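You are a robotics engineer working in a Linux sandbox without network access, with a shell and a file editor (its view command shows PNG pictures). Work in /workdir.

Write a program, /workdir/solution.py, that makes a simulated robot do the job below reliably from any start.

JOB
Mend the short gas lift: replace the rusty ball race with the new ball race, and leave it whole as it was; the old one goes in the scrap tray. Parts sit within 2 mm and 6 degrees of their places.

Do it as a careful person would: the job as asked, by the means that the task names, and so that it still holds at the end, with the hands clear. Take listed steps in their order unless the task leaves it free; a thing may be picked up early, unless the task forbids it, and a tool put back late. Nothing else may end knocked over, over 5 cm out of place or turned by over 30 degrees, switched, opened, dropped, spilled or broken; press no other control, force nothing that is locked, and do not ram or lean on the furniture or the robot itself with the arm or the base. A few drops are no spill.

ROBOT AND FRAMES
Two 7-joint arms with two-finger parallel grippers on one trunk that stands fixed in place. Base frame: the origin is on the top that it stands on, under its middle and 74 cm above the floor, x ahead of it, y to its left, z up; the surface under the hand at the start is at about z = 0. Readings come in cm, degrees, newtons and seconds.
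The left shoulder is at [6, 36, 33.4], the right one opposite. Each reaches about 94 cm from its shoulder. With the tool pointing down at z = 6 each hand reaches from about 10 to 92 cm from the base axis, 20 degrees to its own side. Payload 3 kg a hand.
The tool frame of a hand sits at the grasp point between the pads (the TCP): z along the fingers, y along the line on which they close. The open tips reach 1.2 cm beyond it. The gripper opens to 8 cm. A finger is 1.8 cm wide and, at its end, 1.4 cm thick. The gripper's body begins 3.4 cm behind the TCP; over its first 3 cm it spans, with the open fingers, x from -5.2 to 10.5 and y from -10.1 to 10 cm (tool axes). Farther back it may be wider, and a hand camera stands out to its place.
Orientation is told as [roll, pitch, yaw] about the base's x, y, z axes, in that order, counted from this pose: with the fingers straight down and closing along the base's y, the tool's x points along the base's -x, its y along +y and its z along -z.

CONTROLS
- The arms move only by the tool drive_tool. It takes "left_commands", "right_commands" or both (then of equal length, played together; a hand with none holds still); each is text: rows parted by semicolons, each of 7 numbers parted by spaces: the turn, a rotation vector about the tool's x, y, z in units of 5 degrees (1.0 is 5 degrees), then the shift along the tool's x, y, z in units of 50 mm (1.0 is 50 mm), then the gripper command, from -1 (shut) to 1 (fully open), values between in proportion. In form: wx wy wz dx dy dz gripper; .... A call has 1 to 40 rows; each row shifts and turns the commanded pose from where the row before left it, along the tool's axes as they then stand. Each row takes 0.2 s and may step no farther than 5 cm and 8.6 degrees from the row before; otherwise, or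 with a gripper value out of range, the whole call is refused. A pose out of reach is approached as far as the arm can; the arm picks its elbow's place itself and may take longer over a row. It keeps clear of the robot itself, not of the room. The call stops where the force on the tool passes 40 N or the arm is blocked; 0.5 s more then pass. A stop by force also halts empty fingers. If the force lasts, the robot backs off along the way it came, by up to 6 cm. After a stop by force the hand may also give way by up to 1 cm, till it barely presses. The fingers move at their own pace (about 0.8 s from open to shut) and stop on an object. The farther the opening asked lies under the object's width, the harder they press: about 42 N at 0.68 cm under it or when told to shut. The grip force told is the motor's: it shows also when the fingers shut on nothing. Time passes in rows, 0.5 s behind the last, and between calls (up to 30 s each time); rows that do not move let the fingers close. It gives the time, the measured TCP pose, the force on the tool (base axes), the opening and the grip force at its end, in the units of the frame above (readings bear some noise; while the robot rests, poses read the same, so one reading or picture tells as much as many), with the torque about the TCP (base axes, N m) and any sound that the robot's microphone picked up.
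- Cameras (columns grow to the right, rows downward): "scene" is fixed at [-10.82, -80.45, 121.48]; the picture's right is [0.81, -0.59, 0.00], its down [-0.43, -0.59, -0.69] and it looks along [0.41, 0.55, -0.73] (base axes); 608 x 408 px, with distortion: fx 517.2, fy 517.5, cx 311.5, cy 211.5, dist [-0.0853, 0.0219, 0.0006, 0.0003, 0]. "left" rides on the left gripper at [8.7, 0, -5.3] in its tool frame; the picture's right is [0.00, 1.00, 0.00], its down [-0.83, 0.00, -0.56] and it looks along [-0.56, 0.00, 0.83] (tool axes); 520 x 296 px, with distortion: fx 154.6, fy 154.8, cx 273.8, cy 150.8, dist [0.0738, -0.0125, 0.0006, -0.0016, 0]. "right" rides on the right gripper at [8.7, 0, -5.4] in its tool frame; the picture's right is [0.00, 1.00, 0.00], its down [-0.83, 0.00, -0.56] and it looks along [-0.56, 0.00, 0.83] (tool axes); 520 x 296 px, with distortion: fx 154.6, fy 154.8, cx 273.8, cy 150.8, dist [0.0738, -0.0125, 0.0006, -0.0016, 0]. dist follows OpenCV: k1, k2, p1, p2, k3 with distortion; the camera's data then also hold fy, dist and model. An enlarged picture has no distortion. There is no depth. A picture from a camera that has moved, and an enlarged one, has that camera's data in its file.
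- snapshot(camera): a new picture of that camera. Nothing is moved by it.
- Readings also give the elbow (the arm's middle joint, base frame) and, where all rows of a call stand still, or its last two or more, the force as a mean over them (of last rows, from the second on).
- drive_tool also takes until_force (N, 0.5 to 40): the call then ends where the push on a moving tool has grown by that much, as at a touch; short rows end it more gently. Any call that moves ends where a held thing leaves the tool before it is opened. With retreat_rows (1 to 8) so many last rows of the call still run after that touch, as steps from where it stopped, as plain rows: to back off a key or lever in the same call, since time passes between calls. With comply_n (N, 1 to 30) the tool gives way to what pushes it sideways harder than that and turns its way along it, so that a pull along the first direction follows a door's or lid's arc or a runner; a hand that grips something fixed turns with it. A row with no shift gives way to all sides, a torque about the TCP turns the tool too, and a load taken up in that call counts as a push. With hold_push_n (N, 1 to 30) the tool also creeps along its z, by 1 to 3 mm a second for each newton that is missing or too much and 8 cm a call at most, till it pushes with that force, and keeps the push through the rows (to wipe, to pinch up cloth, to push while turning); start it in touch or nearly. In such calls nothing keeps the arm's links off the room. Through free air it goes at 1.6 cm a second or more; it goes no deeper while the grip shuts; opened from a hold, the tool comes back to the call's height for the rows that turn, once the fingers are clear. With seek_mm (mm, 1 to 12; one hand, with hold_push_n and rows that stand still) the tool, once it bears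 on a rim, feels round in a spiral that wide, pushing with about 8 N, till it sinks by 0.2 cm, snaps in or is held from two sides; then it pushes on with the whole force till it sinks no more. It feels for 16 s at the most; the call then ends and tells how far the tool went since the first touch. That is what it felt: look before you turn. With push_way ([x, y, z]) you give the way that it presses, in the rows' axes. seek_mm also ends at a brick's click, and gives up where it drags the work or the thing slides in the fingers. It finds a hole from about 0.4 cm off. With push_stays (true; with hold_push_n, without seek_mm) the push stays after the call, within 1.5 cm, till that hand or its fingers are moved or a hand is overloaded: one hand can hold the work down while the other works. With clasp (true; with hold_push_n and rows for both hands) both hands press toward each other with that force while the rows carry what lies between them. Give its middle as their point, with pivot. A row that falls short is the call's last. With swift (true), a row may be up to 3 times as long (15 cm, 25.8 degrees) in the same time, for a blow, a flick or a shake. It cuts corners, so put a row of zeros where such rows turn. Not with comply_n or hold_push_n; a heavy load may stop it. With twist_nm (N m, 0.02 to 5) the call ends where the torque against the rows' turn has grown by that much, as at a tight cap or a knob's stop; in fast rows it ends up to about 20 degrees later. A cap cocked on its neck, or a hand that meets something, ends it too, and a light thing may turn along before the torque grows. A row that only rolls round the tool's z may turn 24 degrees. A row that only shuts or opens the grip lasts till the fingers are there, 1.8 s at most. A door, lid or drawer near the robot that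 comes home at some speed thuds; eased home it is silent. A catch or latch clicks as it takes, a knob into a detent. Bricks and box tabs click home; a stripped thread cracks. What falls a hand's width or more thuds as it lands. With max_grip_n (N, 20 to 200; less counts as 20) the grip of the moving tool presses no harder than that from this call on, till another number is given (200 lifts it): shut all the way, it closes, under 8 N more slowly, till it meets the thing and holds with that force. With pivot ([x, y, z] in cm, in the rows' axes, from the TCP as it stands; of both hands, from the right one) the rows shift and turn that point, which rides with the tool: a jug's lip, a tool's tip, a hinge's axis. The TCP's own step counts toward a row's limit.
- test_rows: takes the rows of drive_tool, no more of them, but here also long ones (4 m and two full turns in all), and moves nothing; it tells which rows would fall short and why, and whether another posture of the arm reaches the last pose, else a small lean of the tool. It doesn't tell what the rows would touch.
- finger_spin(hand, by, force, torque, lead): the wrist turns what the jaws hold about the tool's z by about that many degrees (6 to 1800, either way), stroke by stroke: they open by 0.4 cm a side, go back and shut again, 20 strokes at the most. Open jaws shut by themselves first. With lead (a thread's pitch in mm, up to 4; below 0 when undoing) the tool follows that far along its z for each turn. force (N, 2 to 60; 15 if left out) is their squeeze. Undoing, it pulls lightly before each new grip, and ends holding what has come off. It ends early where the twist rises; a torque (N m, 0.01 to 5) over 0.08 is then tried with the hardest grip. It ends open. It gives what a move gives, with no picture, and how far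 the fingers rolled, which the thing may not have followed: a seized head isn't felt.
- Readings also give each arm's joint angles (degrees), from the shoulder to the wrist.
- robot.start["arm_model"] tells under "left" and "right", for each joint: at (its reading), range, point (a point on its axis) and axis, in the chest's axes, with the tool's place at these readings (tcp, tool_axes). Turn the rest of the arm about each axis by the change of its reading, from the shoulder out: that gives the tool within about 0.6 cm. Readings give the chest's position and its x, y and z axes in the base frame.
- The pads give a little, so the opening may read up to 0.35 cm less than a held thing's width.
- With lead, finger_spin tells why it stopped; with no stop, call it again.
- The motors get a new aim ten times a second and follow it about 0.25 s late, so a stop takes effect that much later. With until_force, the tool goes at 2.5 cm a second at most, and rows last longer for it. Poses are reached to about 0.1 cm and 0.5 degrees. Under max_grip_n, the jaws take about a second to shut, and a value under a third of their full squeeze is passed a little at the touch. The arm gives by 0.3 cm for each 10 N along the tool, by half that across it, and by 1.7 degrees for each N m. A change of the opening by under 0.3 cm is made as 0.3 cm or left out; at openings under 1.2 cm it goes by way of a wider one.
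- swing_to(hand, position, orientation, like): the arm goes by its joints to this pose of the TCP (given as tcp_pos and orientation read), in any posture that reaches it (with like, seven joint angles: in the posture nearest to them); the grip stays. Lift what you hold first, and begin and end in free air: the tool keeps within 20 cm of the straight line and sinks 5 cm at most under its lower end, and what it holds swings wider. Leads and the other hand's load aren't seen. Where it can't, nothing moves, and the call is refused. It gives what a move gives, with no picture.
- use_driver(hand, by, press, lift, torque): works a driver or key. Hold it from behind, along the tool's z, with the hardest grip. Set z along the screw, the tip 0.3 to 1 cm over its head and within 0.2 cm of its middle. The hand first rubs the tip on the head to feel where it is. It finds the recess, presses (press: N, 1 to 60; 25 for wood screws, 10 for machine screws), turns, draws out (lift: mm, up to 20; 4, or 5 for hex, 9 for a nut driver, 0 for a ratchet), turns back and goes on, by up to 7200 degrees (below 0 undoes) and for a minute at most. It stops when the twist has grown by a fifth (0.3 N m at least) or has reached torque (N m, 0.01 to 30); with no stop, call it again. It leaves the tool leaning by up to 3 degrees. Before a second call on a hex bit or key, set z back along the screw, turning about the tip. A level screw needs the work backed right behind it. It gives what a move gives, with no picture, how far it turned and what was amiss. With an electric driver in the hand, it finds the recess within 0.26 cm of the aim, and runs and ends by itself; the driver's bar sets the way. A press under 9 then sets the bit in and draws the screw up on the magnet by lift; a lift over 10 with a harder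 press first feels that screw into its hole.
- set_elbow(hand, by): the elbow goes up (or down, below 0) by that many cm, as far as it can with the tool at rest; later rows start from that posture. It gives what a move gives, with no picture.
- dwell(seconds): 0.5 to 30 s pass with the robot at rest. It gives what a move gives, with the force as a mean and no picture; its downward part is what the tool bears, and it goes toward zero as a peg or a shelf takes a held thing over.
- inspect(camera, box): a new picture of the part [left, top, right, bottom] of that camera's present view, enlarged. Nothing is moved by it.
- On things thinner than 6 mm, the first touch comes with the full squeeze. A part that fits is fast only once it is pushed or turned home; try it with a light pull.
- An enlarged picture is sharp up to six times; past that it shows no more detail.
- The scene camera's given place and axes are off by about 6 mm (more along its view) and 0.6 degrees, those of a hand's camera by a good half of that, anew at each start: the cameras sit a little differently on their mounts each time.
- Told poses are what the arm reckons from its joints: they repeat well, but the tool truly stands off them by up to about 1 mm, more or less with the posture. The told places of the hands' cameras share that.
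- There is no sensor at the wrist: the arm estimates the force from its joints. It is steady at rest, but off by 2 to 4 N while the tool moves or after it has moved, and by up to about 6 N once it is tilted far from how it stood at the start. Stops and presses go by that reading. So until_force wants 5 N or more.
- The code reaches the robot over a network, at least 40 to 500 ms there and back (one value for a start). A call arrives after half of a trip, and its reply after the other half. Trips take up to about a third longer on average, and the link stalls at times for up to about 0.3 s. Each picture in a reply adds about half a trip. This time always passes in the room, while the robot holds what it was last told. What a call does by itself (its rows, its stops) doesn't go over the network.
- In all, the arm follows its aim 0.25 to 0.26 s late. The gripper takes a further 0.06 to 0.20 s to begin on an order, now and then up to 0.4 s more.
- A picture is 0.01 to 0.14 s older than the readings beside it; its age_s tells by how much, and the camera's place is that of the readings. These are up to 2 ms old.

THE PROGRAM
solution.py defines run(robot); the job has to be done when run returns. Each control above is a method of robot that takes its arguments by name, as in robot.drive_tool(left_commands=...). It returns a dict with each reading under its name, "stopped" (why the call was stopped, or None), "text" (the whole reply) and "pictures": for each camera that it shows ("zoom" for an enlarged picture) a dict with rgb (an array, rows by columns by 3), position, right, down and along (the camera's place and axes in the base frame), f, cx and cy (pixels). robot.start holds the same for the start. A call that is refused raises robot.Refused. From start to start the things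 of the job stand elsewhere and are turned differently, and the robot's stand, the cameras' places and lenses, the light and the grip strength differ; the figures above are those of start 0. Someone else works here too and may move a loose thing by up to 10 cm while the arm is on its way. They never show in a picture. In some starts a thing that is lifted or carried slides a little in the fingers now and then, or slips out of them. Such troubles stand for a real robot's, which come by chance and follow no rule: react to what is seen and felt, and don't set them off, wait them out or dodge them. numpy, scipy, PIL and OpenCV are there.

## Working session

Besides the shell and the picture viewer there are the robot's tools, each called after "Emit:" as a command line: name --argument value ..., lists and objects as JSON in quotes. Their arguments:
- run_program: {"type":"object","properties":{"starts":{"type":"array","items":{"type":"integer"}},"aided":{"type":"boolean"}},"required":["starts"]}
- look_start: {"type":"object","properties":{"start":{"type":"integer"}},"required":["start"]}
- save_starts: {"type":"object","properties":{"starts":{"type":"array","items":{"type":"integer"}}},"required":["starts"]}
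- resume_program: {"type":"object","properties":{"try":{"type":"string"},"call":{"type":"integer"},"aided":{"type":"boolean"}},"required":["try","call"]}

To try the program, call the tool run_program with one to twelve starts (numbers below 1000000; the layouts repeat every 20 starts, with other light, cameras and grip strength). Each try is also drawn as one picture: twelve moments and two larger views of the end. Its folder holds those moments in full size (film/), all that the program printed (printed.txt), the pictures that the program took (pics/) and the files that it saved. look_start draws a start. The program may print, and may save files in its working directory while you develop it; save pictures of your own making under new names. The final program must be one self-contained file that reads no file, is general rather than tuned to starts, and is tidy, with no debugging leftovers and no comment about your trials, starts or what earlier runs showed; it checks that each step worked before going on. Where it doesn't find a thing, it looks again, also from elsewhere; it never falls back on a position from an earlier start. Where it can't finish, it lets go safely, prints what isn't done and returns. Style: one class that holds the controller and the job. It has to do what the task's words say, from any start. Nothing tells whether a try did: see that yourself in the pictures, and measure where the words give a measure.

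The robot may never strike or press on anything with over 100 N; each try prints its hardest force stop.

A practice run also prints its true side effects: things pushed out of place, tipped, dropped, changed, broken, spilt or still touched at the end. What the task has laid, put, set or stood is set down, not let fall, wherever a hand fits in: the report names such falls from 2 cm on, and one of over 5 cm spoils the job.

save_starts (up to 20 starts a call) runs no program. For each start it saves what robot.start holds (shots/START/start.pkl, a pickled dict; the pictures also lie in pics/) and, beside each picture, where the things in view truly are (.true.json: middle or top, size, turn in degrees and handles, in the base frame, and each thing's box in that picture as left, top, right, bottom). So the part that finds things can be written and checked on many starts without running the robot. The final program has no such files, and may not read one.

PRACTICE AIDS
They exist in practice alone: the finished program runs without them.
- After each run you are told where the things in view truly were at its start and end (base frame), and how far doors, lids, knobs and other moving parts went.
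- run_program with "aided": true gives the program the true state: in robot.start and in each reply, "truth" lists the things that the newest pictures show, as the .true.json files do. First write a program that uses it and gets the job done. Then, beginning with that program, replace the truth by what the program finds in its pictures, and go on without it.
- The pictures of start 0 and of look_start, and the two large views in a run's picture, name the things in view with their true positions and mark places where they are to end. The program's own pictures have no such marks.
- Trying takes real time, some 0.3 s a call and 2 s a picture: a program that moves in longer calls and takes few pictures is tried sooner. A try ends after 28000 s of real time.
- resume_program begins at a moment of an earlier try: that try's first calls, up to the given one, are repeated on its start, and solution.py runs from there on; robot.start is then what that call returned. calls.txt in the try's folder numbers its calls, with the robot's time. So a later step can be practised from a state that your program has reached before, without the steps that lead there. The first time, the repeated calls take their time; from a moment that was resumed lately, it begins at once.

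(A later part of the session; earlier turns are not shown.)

```bash
cd /workdir && wc -l job.py && sed -n 1,330p job.py
```

```text
1104 job.py
"""Mends the short gas lift by swapping its rusty ball race for the new one.

The left hand takes the lift apart from the top, parks the parts on the kit's board,
puts the rusty race in the scrap tray and builds the lift up again on the new race.
Things are found by fitting their known outlines to the hand camera's pictures.
Lengths are in cm, angles in degrees and forces in newtons.
"""

from collections import namedtuple
from itertools import product
from types import SimpleNamespace

import cv2
import numpy as np
from scipy.optimize import least_squares
from scipy.spatial.transform import Rotation

UP = np.array([0.0, 0.0, 1.0])
DOWNWARD = np.diag([-1.0, 1.0, -1.0])  # the tool's axes, as columns, with the fingers down
TIP = 1.2  # from the TCP to the fingertips
ROW_TIME = 0.2
JOINT_MARGINS = np.array([6, 6, 6, 3, 6, 6, 15])
OPEN_SPACE = np.array([60.0, 38.0])  # up to this x and y the hand can turn freely between the walls
RIGHT_HAND_REST = {"position": [24.0, -84.0, 48.0], "orientation": [0.0, 0.0, -60.0]}
LOOKOUTS = np.array([(26, -6), (28, 12), (27, -24), (44, -22), (44, -2), (44, 16), (40, 38),
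                     (60, 38), (58, 12)], float)
LOOKOUT_HEIGHT = 44.0
RING_PLACE, TUBE_PLACE = (-6, 20, 0), (8, 36, 0)  # where parts are best parked, from the lift
CELL = 0.5  # of the map of the bench
BENCH = np.stack(np.meshgrid(np.arange(0, 80, CELL), np.arange(-80, 80, CELL), indexing="ij"), -1)
HAND_BODY = np.array(list(product(np.linspace(-5.2, 10.5, 9), np.linspace(-10.1, 10.1, 11), (-3.4, -7))))

# Edges of a finger pad as the hand camera sees them: tool axes, y counted from the jaw's face.
PAD_EDGES = (((1.09, 0.81, -0.59), (1.09, 0.81, 0.61)),
             ((0.99, 0.68, -0.69), (-0.47, 0.68, -0.69)),
             ((-0.57, 0.08, -0.69), (-0.57, 0.6, -0.69)))

# Colours: lowest and highest log brightness, log red over green and log blue over green.
RED = ((3.2, 0.45, -0.4), (5.3, 1.5, 0.15))
BLUE = ((3.3, -1.0, 0.08), (5.6, -0.1, 0.8))
RUST = ((3.0, 0.17, -0.65), (5.0, 0.66, -0.12))
BRASS = ((3.9, -0.08, -0.75), (5.6, 0.22, -0.25))
GLARE = ((5.1, -0.15, -0.35), (5.6, 0.12, 0.1))
PALE = ((3.9, -0.17, -0.3), (5.6, 0.14, 0.12))
BLACK = ((2.0, -0.2, -0.3), (4.45, 0.17, 0.2))
SLATE = ((3.0, -0.22, -0.17), (5.1, 0.1, 0.3))
WOOD = ((4.5, 0.0, -0.5), (5.6, 0.25, -0.18))

# profile: (radius, height) corners from foot to top; hole: radius of the hole in its top;
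# seat: height of its foot over the rod's tip when it is in place;
# grip: height of the fingertips over its foot when it is taken off the rod.
Part = namedtuple("Part", "name profile hole colour seat grip")
RACE_PROFILE = ((1.25, 0.075), (1.25, 0.425))
LOWER_WASHER = Part("lower thrust washer", ((1.25, 0), (1.25, 0.3)), 0.45, PALE, -3.2, 0.09)
OLD_RACE = Part("rusty ball race", ((1.25, 0.075), (1.25, 0.4), (1.22, 0.425)), 0, RUST, -2.9, 0.15)
NEW_RACE = Part("new ball race", RACE_PROFILE, 0.45, BLUE, -2.9, 0.15)
UPPER_WASHER = LOWER_WASHER._replace(name="upper thrust washer", seat=-2.4)
TUBE = Part("outer tube", ((2.5, 0), (2.48, 6), (2.32, 9.7), (2.15, 10)), 0.47, BLACK, -11.8, 7.9)
NYLON_WASHER = Part("nylon washer", ((1.7, 0), (1.7, 0.3)), 0.45, PALE, -1.8, 0.06)
END_WASHER = Part("end washer", ((1.4, 0), (1.4, 0.4)), 0.45, BRASS + GLARE, -1.5, 0.12)
CAP = Part("retaining cap", ((1.2, 0), (1.2, 1.37), (1.07, 1.5)), 0, RED, -1.03, 0.2)
TRAY = Part("scrap tray", ((6, 0), (6, 2.5)), 0, SLATE, None, None)
TRAY_WIDTH = 9.0
TRAY_FLOOR = 0.4
LIFT_HEIGHT = 21.4  # from the board to the rod's tip
BOARD_AHEAD = 15.0  # the board ends within this distance ahead of the lift
BULKY = (TUBE, TRAY)
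OVER_RACE = [UPPER_WASHER, TUBE, NYLON_WASHER, END_WASHER, CAP]
WORN = [LOWER_WASHER, OLD_RACE] + OVER_RACE
MENDED = [LOWER_WASHER, NEW_RACE] + OVER_RACE


class GasLiftJob:
    """Drives the robot, reads its pictures and does the job."""

    def __init__(self, robot):
        self.robot = robot
        self.readings = dict(robot.start)
        self.aim, self.aim_axes = self.tool_pose()
        self.opening = 8.0
        self.mount_turn, self.mount_shift = np.eye(3), np.zeros(3)
        self.rod_tip = None
        self.rod_sightings = []
        self.places = {}  # the last seen pose of each thing that is off the rod
        self.held = None
        self.failed_poses = []  # where picking up or putting down has not worked
        self.snapped = False
        self.floor = self.relief = None  # heights of the bench, bare and with what stands on it

    # ------------------------------------------------------------------ arm

    def call(self, control, **arguments):
        reply = getattr(self.robot, control)(**arguments)
        self.readings.update(reply)
        self.snapped |= "snap" in reply["text"]
        return reply

    @staticmethod
    def pose_in(readings):
        turn = Rotation.from_euler("xyz", readings["left_orientation"], degrees=True)
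        return np.array(readings["left_tcp_pos"], float), turn.as_matrix() @ DOWNWARD

    def tool_pose(self):
        return self.pose_in(self.readings)

    def drive(self, rows, **options):
        """Plays rows, each a turn and a shift in the tool's axes."""
        grip = self.opening / 4 - 1
        text = ";".join(" ".join(f"{value:.5f}" for value in (*np.divide(row, 5), grip))
                        for row in rows)
        reply = self.call("drive_tool", left_commands=text, **options)
        if reply["stopped"]:
            self.aim, self.aim_axes = self.tool_pose()
        return reply

    def move(self, position, speed=8.0, guard=None):
        """Moves in a straight line; False if it fell short, as at a push of `guard`."""
        options = {"until_force": guard} if guard else {}
        start, axes = self.aim, self.aim_axes
        way = position - start
        count = int(np.linalg.norm(way) / (speed * ROW_TIME)) + 1
        for done in range(0, count, 40):
            rows = [np.r_[0, 0, 0, way @ axes / count]] * min(40, count - done)
            stopped = self.drive(rows, **options)["stopped"]
            if stopped and "row's line" in stopped:
                self.aim = start + way * ((self.aim - start) @ way) / (way @ way)
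                self.aim_axes = axes
            if stopped:
                return False
        self.aim = start + way
        if np.linalg.norm(self.tool_pose()[0] - self.aim) < 1.8:
            return True
        self.aim, self.aim_axes = self.tool_pose()
        return False

    def move_to_height(self, height, **options):
        return self.move(np.r_[self.aim[:2], height], **options)

    def set_opening(self, opening):
        self.opening = opening
        self.drive([np.zeros(6)])

    def arm_pose(self, angles):
        """The TCP, the tool's axes and each joint's point and axis at these joint angles."""
        model = self.robot.start["arm_model"]["left"]
        turn = np.array(self.robot.start["chest axes"]).T
        shift = np.array(self.robot.start["chest position"])
        changes = np.subtract(angles, model["at"])[:, None] * model["axis"]
        steps = Rotation.from_rotvec(changes, degrees=True).as_matrix()
        joints = []
        for step, point, axis in zip(steps, model["point"], model["axis"]):
            joints.append((turn @ point + shift, turn @ axis))
            shift = shift + turn @ (point - step @ point)
            turn = turn @ step
        return turn @ model["tcp"] + shift, turn @ np.array(model["tool_axes"]).T, joints

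    def posture(self, position, axes):
        """Elbow-up joint angles for a pose, or None if it is out of reach."""
        def error(angles):
            tcp, tool, _ = self.arm_pose(angles)
            twist = Rotation.from_matrix(tool.T @ axes).as_rotvec()
            return np.r_[tcp - position, 20 * twist, 0.01 * angles[2]]

        model = self.robot.start["arm_model"]["left"]
        low, high = np.transpose(model["range"]) + [JOINT_MARGINS, -JOINT_MARGINS]
        reach = np.subtract(position, model["point"][0])
        heading = -np.degrees(np.arctan2(reach[1], reach[0]))
        roll = heading + np.degrees(np.arctan2(-axes[0, 1], axes[1, 1]))
        middle = (low[6] + high[6]) / 2
        guess = [heading, 15, 0, 110, 0, 70, (roll - middle + 180) % 360 - 180 + middle]
        fit = least_squares(error, np.clip(guess, low + 1, high - 1), bounds=(low, high), max_nfev=30)
        return fit.x if np.linalg.norm(fit.fun[:6]) < 0.3 and abs(fit.x[2]) < 10 else None

    def swing(self, position, axes=DOWNWARD):
        """Goes by the joints to a pose in free air; False if it did not get there."""
        angles = self.posture(position, axes)
        if angles is None:
            return False
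        orientation = Rotation.from_matrix(axes @ DOWNWARD).as_euler("xyz", degrees=True).tolist()
        for preference in ({"like": angles.tolist()}, {}):
            try:
                reply = self.call("swing_to", hand="left", position=[float(value) for value in position],
                                  orientation=orientation, **preference)
            except self.robot.Refused:
                continue
            if reply["stopped"]:
                self.aim, self.aim_axes = self.tool_pose()
            else:
                self.aim, self.aim_axes = np.array(position, float), axes
            return not reply["stopped"]
        return False

    def stow_right_hand(self):
        angles = self.readings["right_joint angles"]
        if self.call("swing_to", hand="right", like=angles, **RIGHT_HAND_REST)["stopped"]:
            raise RuntimeError("the right hand could not be moved out of the way")

    def travel_height(self, axes):
        """The TCP's height at which the hand passes over the lift, turning to `axes` on the way."""
        hanging = TIP + (self.held.grip if self.held else 0)
        turning = np.abs(axes - self.aim_axes).max() > 0.2 or axes[2, 2] > -0.95
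        return self.rod_tip[2] + 3 + hanging + 10 * turning

    def travel(self, point, axes=DOWNWARD):
        """Rises and goes over a point, or as near as the open space allows; False if it fell short."""
        height = self.travel_height(axes)
        risen, target = (np.r_[np.minimum(place[:2], OPEN_SPACE + 20 * np.minimum(tool[:2, 2], 0)), height]
                         for place, tool in ((self.aim, self.aim_axes), (point, axes)))
        if self.aim[2] < height - 0.5:
            if not (self.move_to_height(min(self.aim[2] + 2, height), speed=5) and self.move(risen, speed=15)):
                return False
        there = np.allclose(target, self.aim, atol=0.25) and np.allclose(axes, self.aim_axes)
        return there or self.swing(target, axes)

    # ------------------------------------------------------------- pictures

    def look(self, centre=None, radius=None):
        """An enlarged picture of a ball of space, or else of all that the hand camera sees."""
        lens = self.robot.start["pictures"]["left"]
        size = np.array(lens["rgb"].shape[1::-1])
        low, high = np.zeros(2), size
        if centre is not None:
            spot = self.in_camera(centre)
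            middle = lens["f"] * spot[:2] / spot[2] + [lens["cx"], lens["cy"]]
            half = max(lens["f"] * radius * np.linalg.norm(spot) / spot[2] ** 2, 24)
            low, high = np.clip(middle - half, 0, size - 48), np.clip(middle + half, 48, size)
        box = [int(value) for value in (*low, *high)]
        return self.develop(self.call("inspect", camera="left", box=box)["pictures"]["zoom"])

    def in_camera(self, point):
        """A point in the hand camera's axes, as the hand stands now."""
        lens = self.robot.start["pictures"]["left"]
        (tcp, axes), (first_tcp, first_axes) = self.tool_pose(), self.pose_in(self.robot.start)
        sight = first_tcp + first_axes @ axes.T @ (point - tcp) - lens["position"]
        return self.mount_turn @ [lens["right"], lens["down"], lens["along"]] @ sight + self.mount_shift

    def develop(self, picture):
        """A picture's true viewpoint with its maps of colour and edges."""
        axes = self.mount_turn @ [picture["right"], picture["down"], picture["along"]]
        rgb = cv2.GaussianBlur(picture["rgb"].astype(np.float32), (0, 0), 1.2)
        red, green, blue = cv2.split(np.log(rgb + 8))
        dx, dy = (cv2.Sobel(rgb, -1, *order, scale=1 / 160) for order in ((1, 0), (0, 1)))
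        xx, xy, yy = (dx * dx).sum(2), (dx * dy).sum(2), (dy * dy).sum(2)
        grain = float(np.sqrt(np.median(xx + yy)))
        slants = np.dstack([xx - yy, 2 * xy]) / (xx + yy + (2.5 * grain + 0.02) ** 2)[..., None]
        return SimpleNamespace(
            eye=picture["position"] - self.mount_shift @ axes, axes=axes, f=picture["f"],
            middle=np.array([picture["cx"], picture["cy"]]), size=np.array(red.shape[::-1]),
            colours=np.dstack([(red + green + blue) / 3, red - green, blue - green]),
            gradients=np.dstack([xx, xy, yy]), grain=grain, slants=cv2.GaussianBlur(slants, (0, 0), 2))

    @staticmethod
    def project(view, points):
        spots = (points - view.eye) @ view.axes.T
        return view.f * spots[..., :2] / np.maximum(spots[..., 2:], 0.1) + view.middle

    def in_frame(self, view, points):
        pixels = self.project(view, points)
        return np.all((pixels > 2) & (pixels < view.size - 3), axis=-1)

    @staticmethod
    def sample(image, pixels):
        """An image's values at a table of pixels; zero outside it."""
        return cv2.remap(image, pixels.astype(np.float32), None, cv2.INTER_LINEAR)

    @staticmethod
    def is_colour(colours, colour):
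        return np.any([np.all((colours >= low) & (colours <= high), axis=-1)
                       for low, high in zip(colour[::2], colour[1::2])], axis=0)

    # --------------------------------------------------------------- shapes

    @staticmethod
    def straight_edges(edges, spacing):
        """Points and tangents along straight edges, which are given by their ends."""
        points, tangents = [], []
        for start, end in np.array(edges, float):
            length = np.linalg.norm(end - start)
            points.append(np.linspace(start, end, int(length / spacing) + 1))
            tangents.append(np.tile((end - start) / length, (len(points[-1]), 1)))
        return np.concatenate(points), np.concatenate(tangents)

    @staticmethod
    def height(part):
        return part.profile[0][1] + part.profile[-1][1]

    @staticmethod
    def width(part):
        return 2 * part.profile[0][0]

    def tray_outline(self, centre, lengthwise, eye):
        """Each tray wall's rim or foot, whichever lies outmost from the eye, and points inside."""
        half = np.array([self.width(TRAY) * lengthwise, TRAY_WIDTH * np.cross(UP, lengthwise)]) / 2
        edges = []
        for out, along in (half, -half, half[::-1], -half[::-1]):
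            inward = -out / np.linalg.norm(out)
            levels = (centre + out + 0.15 * inward + 1.2 * UP, centre + out + 0.3 * inward - 1.2 * UP)
            middle = min(levels, key=lambda point: inward @ (point - eye) / (eye - point)[2])
            edges.append((middle - 0.75 * along, middle + 0.75 * along))
        inside = np.array(list(product((-0.7, -0.2, 0.2, 0.7), (-0.6, -0.4, 0.4, 0.6))))
        return *self.straight_edges(edges, 0.4), centre + inside @ half

    def round_outline(self, part, centre, axis, eye):
        """The edges of a round part that show from the eye, and points inside it."""
        first = np.cross(axis, np.eye(3)[np.abs(axis).argmin()])
        first /= np.linalg.norm(first)
        angles = np.linspace(0, 2 * np.pi, 60, endpoint=False)[:, None]
        out = np.cos(angles) * first + np.sin(angles) * np.cross(axis, first)
        around = np.cross(axis, out)
        foot = centre - self.height(part) / 2 * axis
        (radius, bottom), (_, top) = part.profile[0], part.profile[-1]
        corners = np.array([(0, bottom), *part.profile, (0, top)], float)
        rings = foot + corners[:, :1, None] * out + corners[:, 1:, None] * axis
        steps = np.diff(corners, axis=0)
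        facing = [((rise * out - widening * axis) * (eye - ring)).sum(1)
                  for (widening, rise), ring in zip(steps, rings)]
        edges = []
        for index in range(1, len(steps)):
            below, above = facing[index - 1] > 0, facing[index] > 0
            square = abs(steps[index - 1] @ steps[index]) < 0.1
            shows = (below ^ above) | (below & square & (index in (1, len(steps) - 1)))
            edges.append((rings[index][shows], around[shows]))
            if steps[index, 1] > 0.5:
                for k in np.nonzero(above != np.roll(above, 1))[0]:
                    share = facing[index][k] / (facing[index][k] - facing[index][k - 1])
                    ends = (1 - share) * rings[index:index + 2, k] + share * rings[index:index + 2, k - 1]
                    edges.append(self.straight_edges([ends], radius / 9))
        if part.hole and facing[-1][0] > 0:
            edges.append((foot + top * axis + part.hole * out[::3], around[::3]))
        levels = (0.2, 0.5, 0.9) if top > radius else (1, 1, 1)
```

```bash
cd /workdir && sed -n 330,720p job.py
```

```text
        levels = (0.2, 0.5, 0.9) if top > radius else (1, 1, 1)
        inside = [foot + level * top * axis + share * radius * out[::5]
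                  for level, share in zip(levels, (0.5, 0.85, 0.7))]
        return *(np.concatenate(column) for column in zip(*edges)), np.concatenate(inside)

    def shape(self, view, points, tangents, inside):
        """What a picture can show of an outline, with the normals of its edges in the picture."""
        shown = self.in_frame(view, points)
        along = self.project(view, points + 0.01 * tangents) - self.project(view, points)
        normals = along[:, ::-1] * [-1, 1] / (np.linalg.norm(along, axis=1, keepdims=True) + 1e-12)
        return SimpleNamespace(view=view, points=points[shown], normals=normals[shown],
                               inside=inside[self.in_frame(view, inside)])

    def shape_of(self, view, part, centre, axis):
        if part is TRAY:
            return self.shape(view, *self.tray_outline(centre, axis, view.eye))
        return self.shape(view, *self.round_outline(part, centre, axis, view.eye))

    # -------------------------------------------------------------- fitting

    def likeness(self, shape, colour, shifts):
        """How well a picture's colours and edges agree with a shape at each of many shifts."""
        view, scores = shape.view, np.zeros(len(shifts))
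        if len(shape.points) < 20 or len(shape.inside) < 4:
            return scores
        coloured = self.is_colour(view.colours, colour).astype(np.float32)
        nx, ny = shape.normals.T
        slants = np.stack([nx * nx - ny * ny, 2 * nx * ny], 1)
        for batch in np.array_split(np.arange(len(shifts)), len(shifts) // 4000 + 1):
            share = self.sample(coloured, self.project(view, shape.inside + shifts[batch, None])).mean(1)
            batch, share = batch[share > 0.25], share[share > 0.25]
            if len(batch):
                seen = self.sample(view.slants, self.project(view, shape.points + shifts[batch, None]))
                scores[batch] = share * (seen * slants).sum(2).mean(1)
        return scores

    def nearest_edges(self, shape, pixels, reach):
        """The best edge within reach across the shape at each pixel, and how clear it is."""
        offsets = np.arange(-reach - 1, reach + 1.01, 0.5)
        across = pixels[:, None] + offsets[:, None] * shape.normals[:, None]
        xx, xy, yy = cv2.split(self.sample(shape.view.gradients, across))
        nx, ny = shape.normals[:, :1], shape.normals[:, 1:]
        power = np.maximum(xx * nx * nx + 2 * xy * nx * ny + yy * ny * ny, 0)
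        strength, offsets = np.sqrt(power), offsets[1:-1]
        before, here, after = strength[:, :-2], strength[:, 1:-1], strength[:, 2:]
        is_edge = (here >= before) & (here > after) & (power > 0.8 * (xx + yy))[:, 1:-1]
        clarity = is_edge * here / (here + 4 * shape.view.grain + 0.05) * np.exp(-(offsets / reach) ** 2 / 2)
        best = np.arange(len(pixels)), clarity.argmax(1)
        summit = 0.25 * (before - after)[best] / np.minimum((before - 2 * here + after)[best], -1e-9)
        offset = offsets[best[1]] + np.clip(summit, -0.5, 0.5)
        return pixels + offset[:, None] * shape.normals, clarity[best]

    def align(self, shapes, pivot, shift, stiffness, reaches=(6, 3, 2)):
        """Shifts and turns shapes together onto the edges in their pictures.

        Gives the turn about the pivot, the shift and the share of the edges that were met.
        """
        def pixels(shape, change):
            turn = Rotation.from_rotvec(change[3:], degrees=True)
            return self.project(shape.view, pivot + turn.apply(shape.points - pivot) + change[:3])

        def misses(change):
            return np.concatenate([((pixels(shape, change) - edges) * shape.normals).sum(1)
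                                   for shape, (edges, _) in zip(shapes, seen)])

        def error(change):
            miss = np.sqrt(clarity) * misses(change) * 3 / reach
            softened = np.sign(miss) * np.sqrt(np.log1p(miss * miss)) * reach / 3
            return np.r_[softened, stiffness * (change - start)]

        change = start = np.r_[shift, 0, 0, 0]
        for reach in reaches:
            seen = [self.nearest_edges(shape, pixels(shape, change), reach) for shape in shapes]
            clarity = np.concatenate([clear for _, clear in seen])
            change = least_squares(error, change, max_nfev=25).x
        met = np.mean((np.abs(misses(change)) < 1.2) & (clarity > 0.2))
        return Rotation.from_rotvec(change[3:], degrees=True).as_matrix(), change[:3], met

    def match(self, view, part, guesses, span, rise):
        """The (score, centre, axis) that suit a picture, best first.

        They lie within `span` sideways and `rise` upward of the guessed (centre, axis) pairs.
        """
        matches = []
        others = [pose.centre for other, pose in self.places.items() if other not in (part, self.held, TRAY)]
        for centre, axis in guesses:
            sight = centre - view.eye
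            step = 2.5 * np.linalg.norm(sight) / view.f
            sizes = (step, step, 2 * step * abs(sight[2]) / self.width(part))
            xs, ys, zs = [size * np.arange(-int(extent / size + 0.5), int(extent / size + 0.5) + 1)
                          for extent, size in zip((*np.broadcast_to(span, 2), rise), sizes)]
            shape = self.shape_of(view, part, centre, axis)
            sideways = np.stack(np.meshgrid(xs, ys, 0), -1).reshape(-1, 3)
            for z in zs:
                shifts = sideways + z * sight / sight[2]
                scores = self.likeness(shape, part.colour, shifts)
                for taken in others if part is not TRAY else ():
                    scores[np.linalg.norm(centre + shifts - taken, axis=1) < 1.6] = 0
                matches.append((scores.max(), centre + shifts[scores.argmax()], axis))
        return sorted(matches, key=lambda match: -match[0])

    def fit(self, view, part, guesses, span, rise, loose=False):
        """The pose of a part near one of the guesses, or None; a loose part's axis is fitted too.

        Its merit is its likeness plus the share of its edges that were met.
        """
        best, stiffness = None, np.r_[0, 0, 1 / rise, [0.3 if loose else 100] * 3]
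        starts = [match[1:] for match in self.match(view, part, guesses, span, rise)[:3] if match[0] > 0.15]
        starts += [(centre, -axis) for centre, axis in starts if part is TUBE and abs(axis[2]) < 0.7]
        for centre, axis in starts + guesses[:1] if starts else ():
            shape = self.shape_of(view, part, centre, axis)
            if len(shape.points) < 20:
                continue
            turn, shift, met = self.align([shape], centre, np.zeros(3), stiffness)
            centre, axis = centre + shift, turn @ axis
            score = self.likeness(self.shape_of(view, part, centre, axis), part.colour, np.zeros((1, 3)))[0]
            in_range = min(abs(centre[2] - guess[2]) for guess, _ in guesses) < rise + 0.1
            if in_range and score > 0.2 and score + met > (best.merit if best else 0.85):
                best = SimpleNamespace(centre=centre, axis=axis, merit=score + met)
        return best

    def examine(self, part, guesses, span, rise, loose=False):
        """Fits a part that is in plain view in a new picture of it."""
        radius = np.hypot(self.width(part), self.height(part)) / 2 + span
        pose = self.fit(self.look(guesses[0][0], radius), part, guesses, span, rise, loose)
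        return pose if pose and pose.merit > (1.1 if part in BULKY else 1.0) else None

    def calibrate(self):
        """Finds how the hand camera really sits from the finger pads, open and shut."""
        shapes = []
        for opening in (0, 8):
            self.set_opening(opening)
            tcp, axes = self.tool_pose()
            jaw = np.array([0, self.readings["left_grip_width"] / 2, 0])
            edges = np.add(PAD_EDGES, jaw)
            inside = np.concatenate([np.linspace(*edge, 8) - [0, 0.12, 0] for edge in edges[:2]])
            for side in (axes, axes * [1, -1, 1]):
                view = self.look(tcp + side @ (jaw + [0.4, 0.4, 0]), 2.2)
                outline = self.straight_edges(tcp + edges @ side.T, 0.045)
                shapes.append(self.shape(view, *outline, tcp + inside @ side.T))
        shifts = np.array(list(product(np.arange(-1.2, 1.21, 0.1), repeat=3)))
        scores = sum(self.likeness(shape, BLACK, shifts) for shape in shapes)
        turn, shift, met = self.align(shapes, view.eye, shifts[scores.argmax()],
                                      np.r_[0, 0, 0, 1.5, 1.5, 1.5], (10, 5, 3, 2))
        if met > 0.55:
            self.mount_turn, self.mount_shift = view.axes @ turn @ view.axes.T, view.axes @ shift
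        return met > 0.55

    # -------------------------------------------------------------- finding

    @staticmethod
    def headings(step, turn=360):
        """Level directions, those nearest to straight ahead first."""
        angles = np.radians(sorted(np.arange(-turn / 2, turn / 2, step), key=abs))
        return [np.array([np.cos(angle), np.sin(angle), 0]) for angle in angles]

    def rests(self, part, point, tilts=(0,)):
        """The (centre, axis) of each way in which a thing may rest on a point."""
        half = self.height(part) / 2
        if part is TRAY:
            return [(point + half * UP, heading) for heading in self.headings(7.5, 180)]
        if part is not TUBE:
            return [(point + half * UP, UP)]
        lying = [np.cos(tilt) * heading + np.sin(tilt) * UP
                 for tilt, heading in product(np.radians(tilts), self.headings(10))]
        return ([(point + half * UP, axis) for axis in (UP, -UP)]
                + [(point + (self.width(part) / 2 + half * abs(axis[2])) * UP, axis) for axis in lying])

    def spot(self, part, level, rise):
        """Looks for a thing that rests at about this level anywhere under the hand."""
        point, tried = np.r_[self.aim[:2] + [2, 0], level], []
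        matches = self.match(self.look(point, 13), part, self.rests(part, point)[::2], (12, 20), rise)
        for score, centre, _ in matches:
            if score > 0.1 and len(tried) < 3 and all(np.linalg.norm(centre - old) > 5 for old in tried):
                tried.append(centre)
                guesses = self.rests(part, np.r_[centre[:2], level], (0, 16, -16))
                pose = self.examine(part, guesses, 2, rise + 1, part in BULKY)
                if pose:
                    return pose
        return None

    def find(self, part):
        """Looks for a loose thing where it was last seen, then all over the bench."""
        lookouts = LOOKOUTS
        if part in self.places:
            last = self.places[part].centre[:2]
            if self.travel(last) and self.still_there(part):
                return self.places[part]
            lookouts = [last - [2, 0], *sorted(LOOKOUTS, key=lambda lookout: np.linalg.norm(lookout - last))]
        for lookout in lookouts:
            pose = self.travel(lookout) and self.spot(part, self.rod_tip[2] - LIFT_HEIGHT, 1)
            if pose:
                self.places[part] = pose
                return pose
        raise RuntimeError(f"the {part.name} was not found")

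    def find_lift(self):
        calibrated = False
        for lookout in LOOKOUTS:
            if self.swing(np.r_[lookout, LOOKOUT_HEIGHT]):
                calibrated = calibrated or self.calibrate()
                cap = calibrated and self.spot(CAP, LIFT_HEIGHT, 3)
                if cap:
                    self.rod_tip = cap.centre - (CAP.seat + self.height(CAP) / 2) * UP
                    return
        raise RuntimeError("the gas lift was not found")

    def seated(self, part):
        """The centre of a part that is in its place on the rod."""
        return self.rod_tip + (part.seat + self.height(part) / 2) * UP

    def top_part(self, stack):
        """How many of these parts a look shows to be on the rod, and the pose of the uppermost."""
        tolerance = 0.3 if self.rod_sightings else 1.2
        view = self.look(self.rod_tip - 1.5 * UP, 2.8 + tolerance)
        best, best_merit = (0, None), 0
        for count, part in enumerate(stack, 1):
            pose = self.fit(view, part, [(self.seated(part), UP)], tolerance, tolerance)
            if pose and np.linalg.norm(pose.centre - self.seated(part)) < 1.6 * tolerance:
                merit = pose.merit - 0.5 * (part is TUBE)  # the tube shows under other parts too
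                if merit > best_merit:
                    best, best_merit = (count, pose), merit
        return best

    def read_stack(self, stack):
        """Goes over the lift and tells its uppermost part, out of this stack, and that part's pose."""
        expected = min([len(stack)] + [index for index, part in enumerate(stack) if part in self.places])
        count, pose = 0, None
        for attempt, offset in enumerate(((0, 0, 0), (0, 0, 0), (-2, 2, 0), (2, -2, 0))):
            if attempt == 1:
                self.sweep_rod()
            self.travel(self.rod_tip + offset)
            count, pose = max((count, pose), self.top_part(stack), key=lambda sighting: sighting[0])
            if count >= expected:
                break
        if not count:
            raise RuntimeError("the parts on the rod could not be made out")
        self.places.pop(stack[count - 1], None)
        return stack[count - 1], pose

    # ------------------------------------------------------------ the bench

    def survey(self, target=None):
        """Maps the heights of the bench from one wide picture, leaving out the target thing."""
        view, level = self.look(), self.rod_tip[2] - LIFT_HEIGHT
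        cells = np.dstack([BENCH, np.full(BENCH.shape[:2], level)])
        pixels = self.project(view, cells)
        seen = self.in_frame(view, cells) & (pixels[..., 1] < view.middle[1] + 0.3 * view.f)
        colours = self.sample(view.colours, pixels)
        board, on_board = self.map_board(colours, seen & (BENCH[..., 0] < self.rod_tip[0] + BOARD_AHEAD))
        on_table, walls = self.map_table(colours, seen & ~board)
        self.floor = np.where(seen, level * board, np.nan)
        self.relief = np.where(board, level + on_board, on_table)
        if target:
            reach = np.hypot(self.width(target), self.height(target)) / 2 + 1
            self.relief[self.distances(self.places[target].centre) < reach] = -np.inf
        self.relief[walls > 0] = walls[walls > 0]
        self.map_tower(self.rod_tip, 2.6 if TUBE in self.places else 3.7, self.rod_tip[2] + 2)
        for part, pose in self.places.items():
            if part not in (target, self.held, TRAY):
                margin = 1.2 if part is TUBE else 0.3
                top = pose.centre[2] + self.height(part) / 2
                self.map_tower(pose.centre, self.width(part) / 2 + margin, top + margin)

    def map_board(self, colours, seen):
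        """The cells that the kit's board covers, and the heights of what is on it."""
        board = np.zeros(seen.shape, np.uint8)
        wood = seen & self.is_colour(colours, WOOD) & (colours[..., 1] - colours[..., 2] > 0.25)
        if wood.sum() < 300:
            return board > 0, 0
        brightness, red, blue = cv2.split(colours - np.median(colours[wood], axis=0))
        bare = seen & (np.abs(red - blue) < 0.13) & (brightness > -0.7)
        _, labels, stats, _ = cv2.connectedComponentsWithStats(bare.astype(np.uint8))
        areas = stats[1:, cv2.CC_STAT_AREA]
        pieces = np.isin(labels, 1 + np.nonzero(areas > 0.2 * areas.max())[0])
        cv2.fillConvexPoly(board, cv2.convexHull(cv2.findNonZero(pieces.astype(np.uint8))), 1)
        return board > 0, np.minimum(2 * self.depth_in(~bare), 2.6)

    def map_table(self, colours, seen):
        """The heights of small things on the dark table, and those of the walls and the leaflet."""
        darker = seen & (colours[..., 0] < np.median(colours[seen][:, 0]))
        contrast = colours - np.median(colours[darker], axis=0)
        things = seen & np.any(np.abs(contrast) > (0.7, 0.2, 0.2), axis=-1)
        bright = seen & (contrast[..., 0] > 0.33)
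        bright_behind, seen_behind = (np.cumsum(mask[::-1], axis=0)[::-1] for mask in (bright, seen))
        upright = (bright & (bright_behind > 0.25 * seen_behind) & (BENCH[..., 0] > 20)).astype(np.uint8)
        upright = cv2.morphologyEx(upright, cv2.MORPH_OPEN, np.ones((3, 9), np.uint8))
        upright = cv2.morphologyEx(upright, cv2.MORPH_CLOSE, np.ones((1, 21), np.uint8))
        slopes = np.where((BENCH > OPEN_SPACE + 12).any(axis=-1), 50, 1.4)  # the leaflet leans back
        return 2 * self.depth_in(things), CELL * np.cumsum(slopes * np.maximum.accumulate(upright), axis=0)

    def map_tower(self, centre, radius, top):
        near = self.distances(centre) < radius
        self.relief[near] = np.maximum(self.relief[near], top)

    @staticmethod
    def depth_in(mask):
        """How far each cell of the map lies inside a mask."""
        return CELL * cv2.distanceTransform(mask.astype(np.uint8), cv2.DIST_L2, 5)

    @staticmethod
    def distances(point):
        return np.linalg.norm(BENCH - point[:2], axis=-1)

    def sunk(self, points):
        """How far, in all, points lie under the heights of the map; infinite if one lies deep."""
        cells = np.rint((points[:, :2] - BENCH[0, 0]) / CELL).astype(int)
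        heights = self.relief[tuple(np.clip(cells, 0, np.array(self.relief.shape) - 1).T)]
        depths = np.maximum(heights - points[:, 2] - 0.5, 0)
        return depths.sum() if depths.max() < 3 else np.inf

    def crowding(self, position, axes, opening, limit=np.inf):
        """How far hand and wrist would run into things at a pose; infinite if it cannot be used."""
        fingers = [(x, side * (opening / 2 + y), z) for x in (-0.9, 0.9) for side in (1, -1)
                   for y, z in ((0.2, TIP), (1.4, TIP), (2.4, -1), (4, -2.5))]
        overlap = self.sunk(position + np.r_[HAND_BODY, fingers] @ axes.T)
        failed = any(np.linalg.norm(position - place) < 2 and np.abs(axes - turned).max() < 0.4
                     for place, turned in self.failed_poses)
        if failed or overlap >= limit:
            return np.inf
        for height in np.linspace(self.travel_height(axes), position[2], 3):
            angles = self.posture(np.r_[position[:2], height], axes)
            if angles is None:
                return np.inf
        joints = self.arm_pose(angles)[2]
        (elbow, _), (wrist, hinge) = joints[3], joints[5]
        balls = np.array([position - 26 * axes[:, 2], wrist, wrist + 7 * hinge,
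                          (2 * wrist + elbow) / 3 + 4 * hinge])
        under = np.array([(x, y, -np.sqrt(37 - x * x - y * y))
                          for x, y in product(range(-6, 7, 2), repeat=2) if x * x + y * y < 37])
        return overlap + self.sunk((balls[:, None] + under).reshape(-1, 3))

    def roomiest(self, point, poses, opening):
        """The first pose with most room, of (axes, TCP from the point) pairs; None if none will do."""
        best, least = None, np.inf
        for pose in poses:
            crowding = self.crowding(point + pose[1], pose[0], opening, least)
            if crowding < least:
                best, least = pose, crowding
        return best

    def free_place(self, radius, near, options, keep_off=()):
        """The bare spot nearest to `near`, best on the board, where one of the options has room.

        An option is a list of hand poses, each the tool's axes and the TCP from the spot.
        Gives the spot and the option's first pose.
        """
        room = sum(self.depth_in((self.floor == level) & (self.relief == self.floor))
                   for level in (0, np.nanmax(self.floor)))
        cost = self.distances(near) + 25 * (self.floor == 0)
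        left, right = (self.robot.start["arm_model"][hand]["point"][0] for hand in ("left", "right"))
        usable = (room > radius) & (self.distances(left) < 72)
        for centre, distance in [(left, 32), (right, 32), *keep_off]:
            usable &= self.distances(centre) > distance
        tried = np.zeros_like(usable)
        for cell in np.argwhere(usable)[np.argsort(cost[usable])]:
            if not tried[tuple(cell)]:
                spot = np.r_[BENCH[tuple(cell)], self.floor[tuple(cell)]]
                tried |= self.distances(spot) < 1.1
                for poses in options:
                    if all(self.crowding(spot + reach, axes, self.width(self.held) + 1.2, 0.1) < 0.1
                           for axes, reach in poses):
                        return spot, poses[0]
        raise RuntimeError(f"there is no room to put the {self.held.name} down")

    # ------------------------------------------------------------- handling

    def holding(self):
        """Whether a part is still between the fingers; a lost one is expected under the hand."""
        if self.held and self.readings["left_grip_width"] < self.width(self.held) - 0.65:
            self.set_opening(0)
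            if self.readings["left_grip_width"] < 0.1:
                print(f"The {self.held.name} has slipped out of the fingers.")
                self.expect(self.held, np.r_[self.aim[:2], self.rod_tip[2] - LIFT_HEIGHT])
                self.held = None
        return self.held is not None

    def expect(self, part, point):
        """Notes that a part should stand on a point."""
        self.places[part] = SimpleNamespace(centre=point + self.height(part) / 2 * UP, axis=UP)

    def release(self, opening):
        self.held = None
        self.set_opening(opening)

    def feel_down(self, target):
        """Goes over a point and gently down to it; gives how far short of it the hand stopped."""
        self.move(np.r_[target[:2], self.aim[2]], speed=4)
        if self.move(target + 0.4 * UP, speed=2.5, guard=8):
            self.move(target, speed=0.7, guard=8)
        return self.tool_pose()[0][2] - target[2]
```

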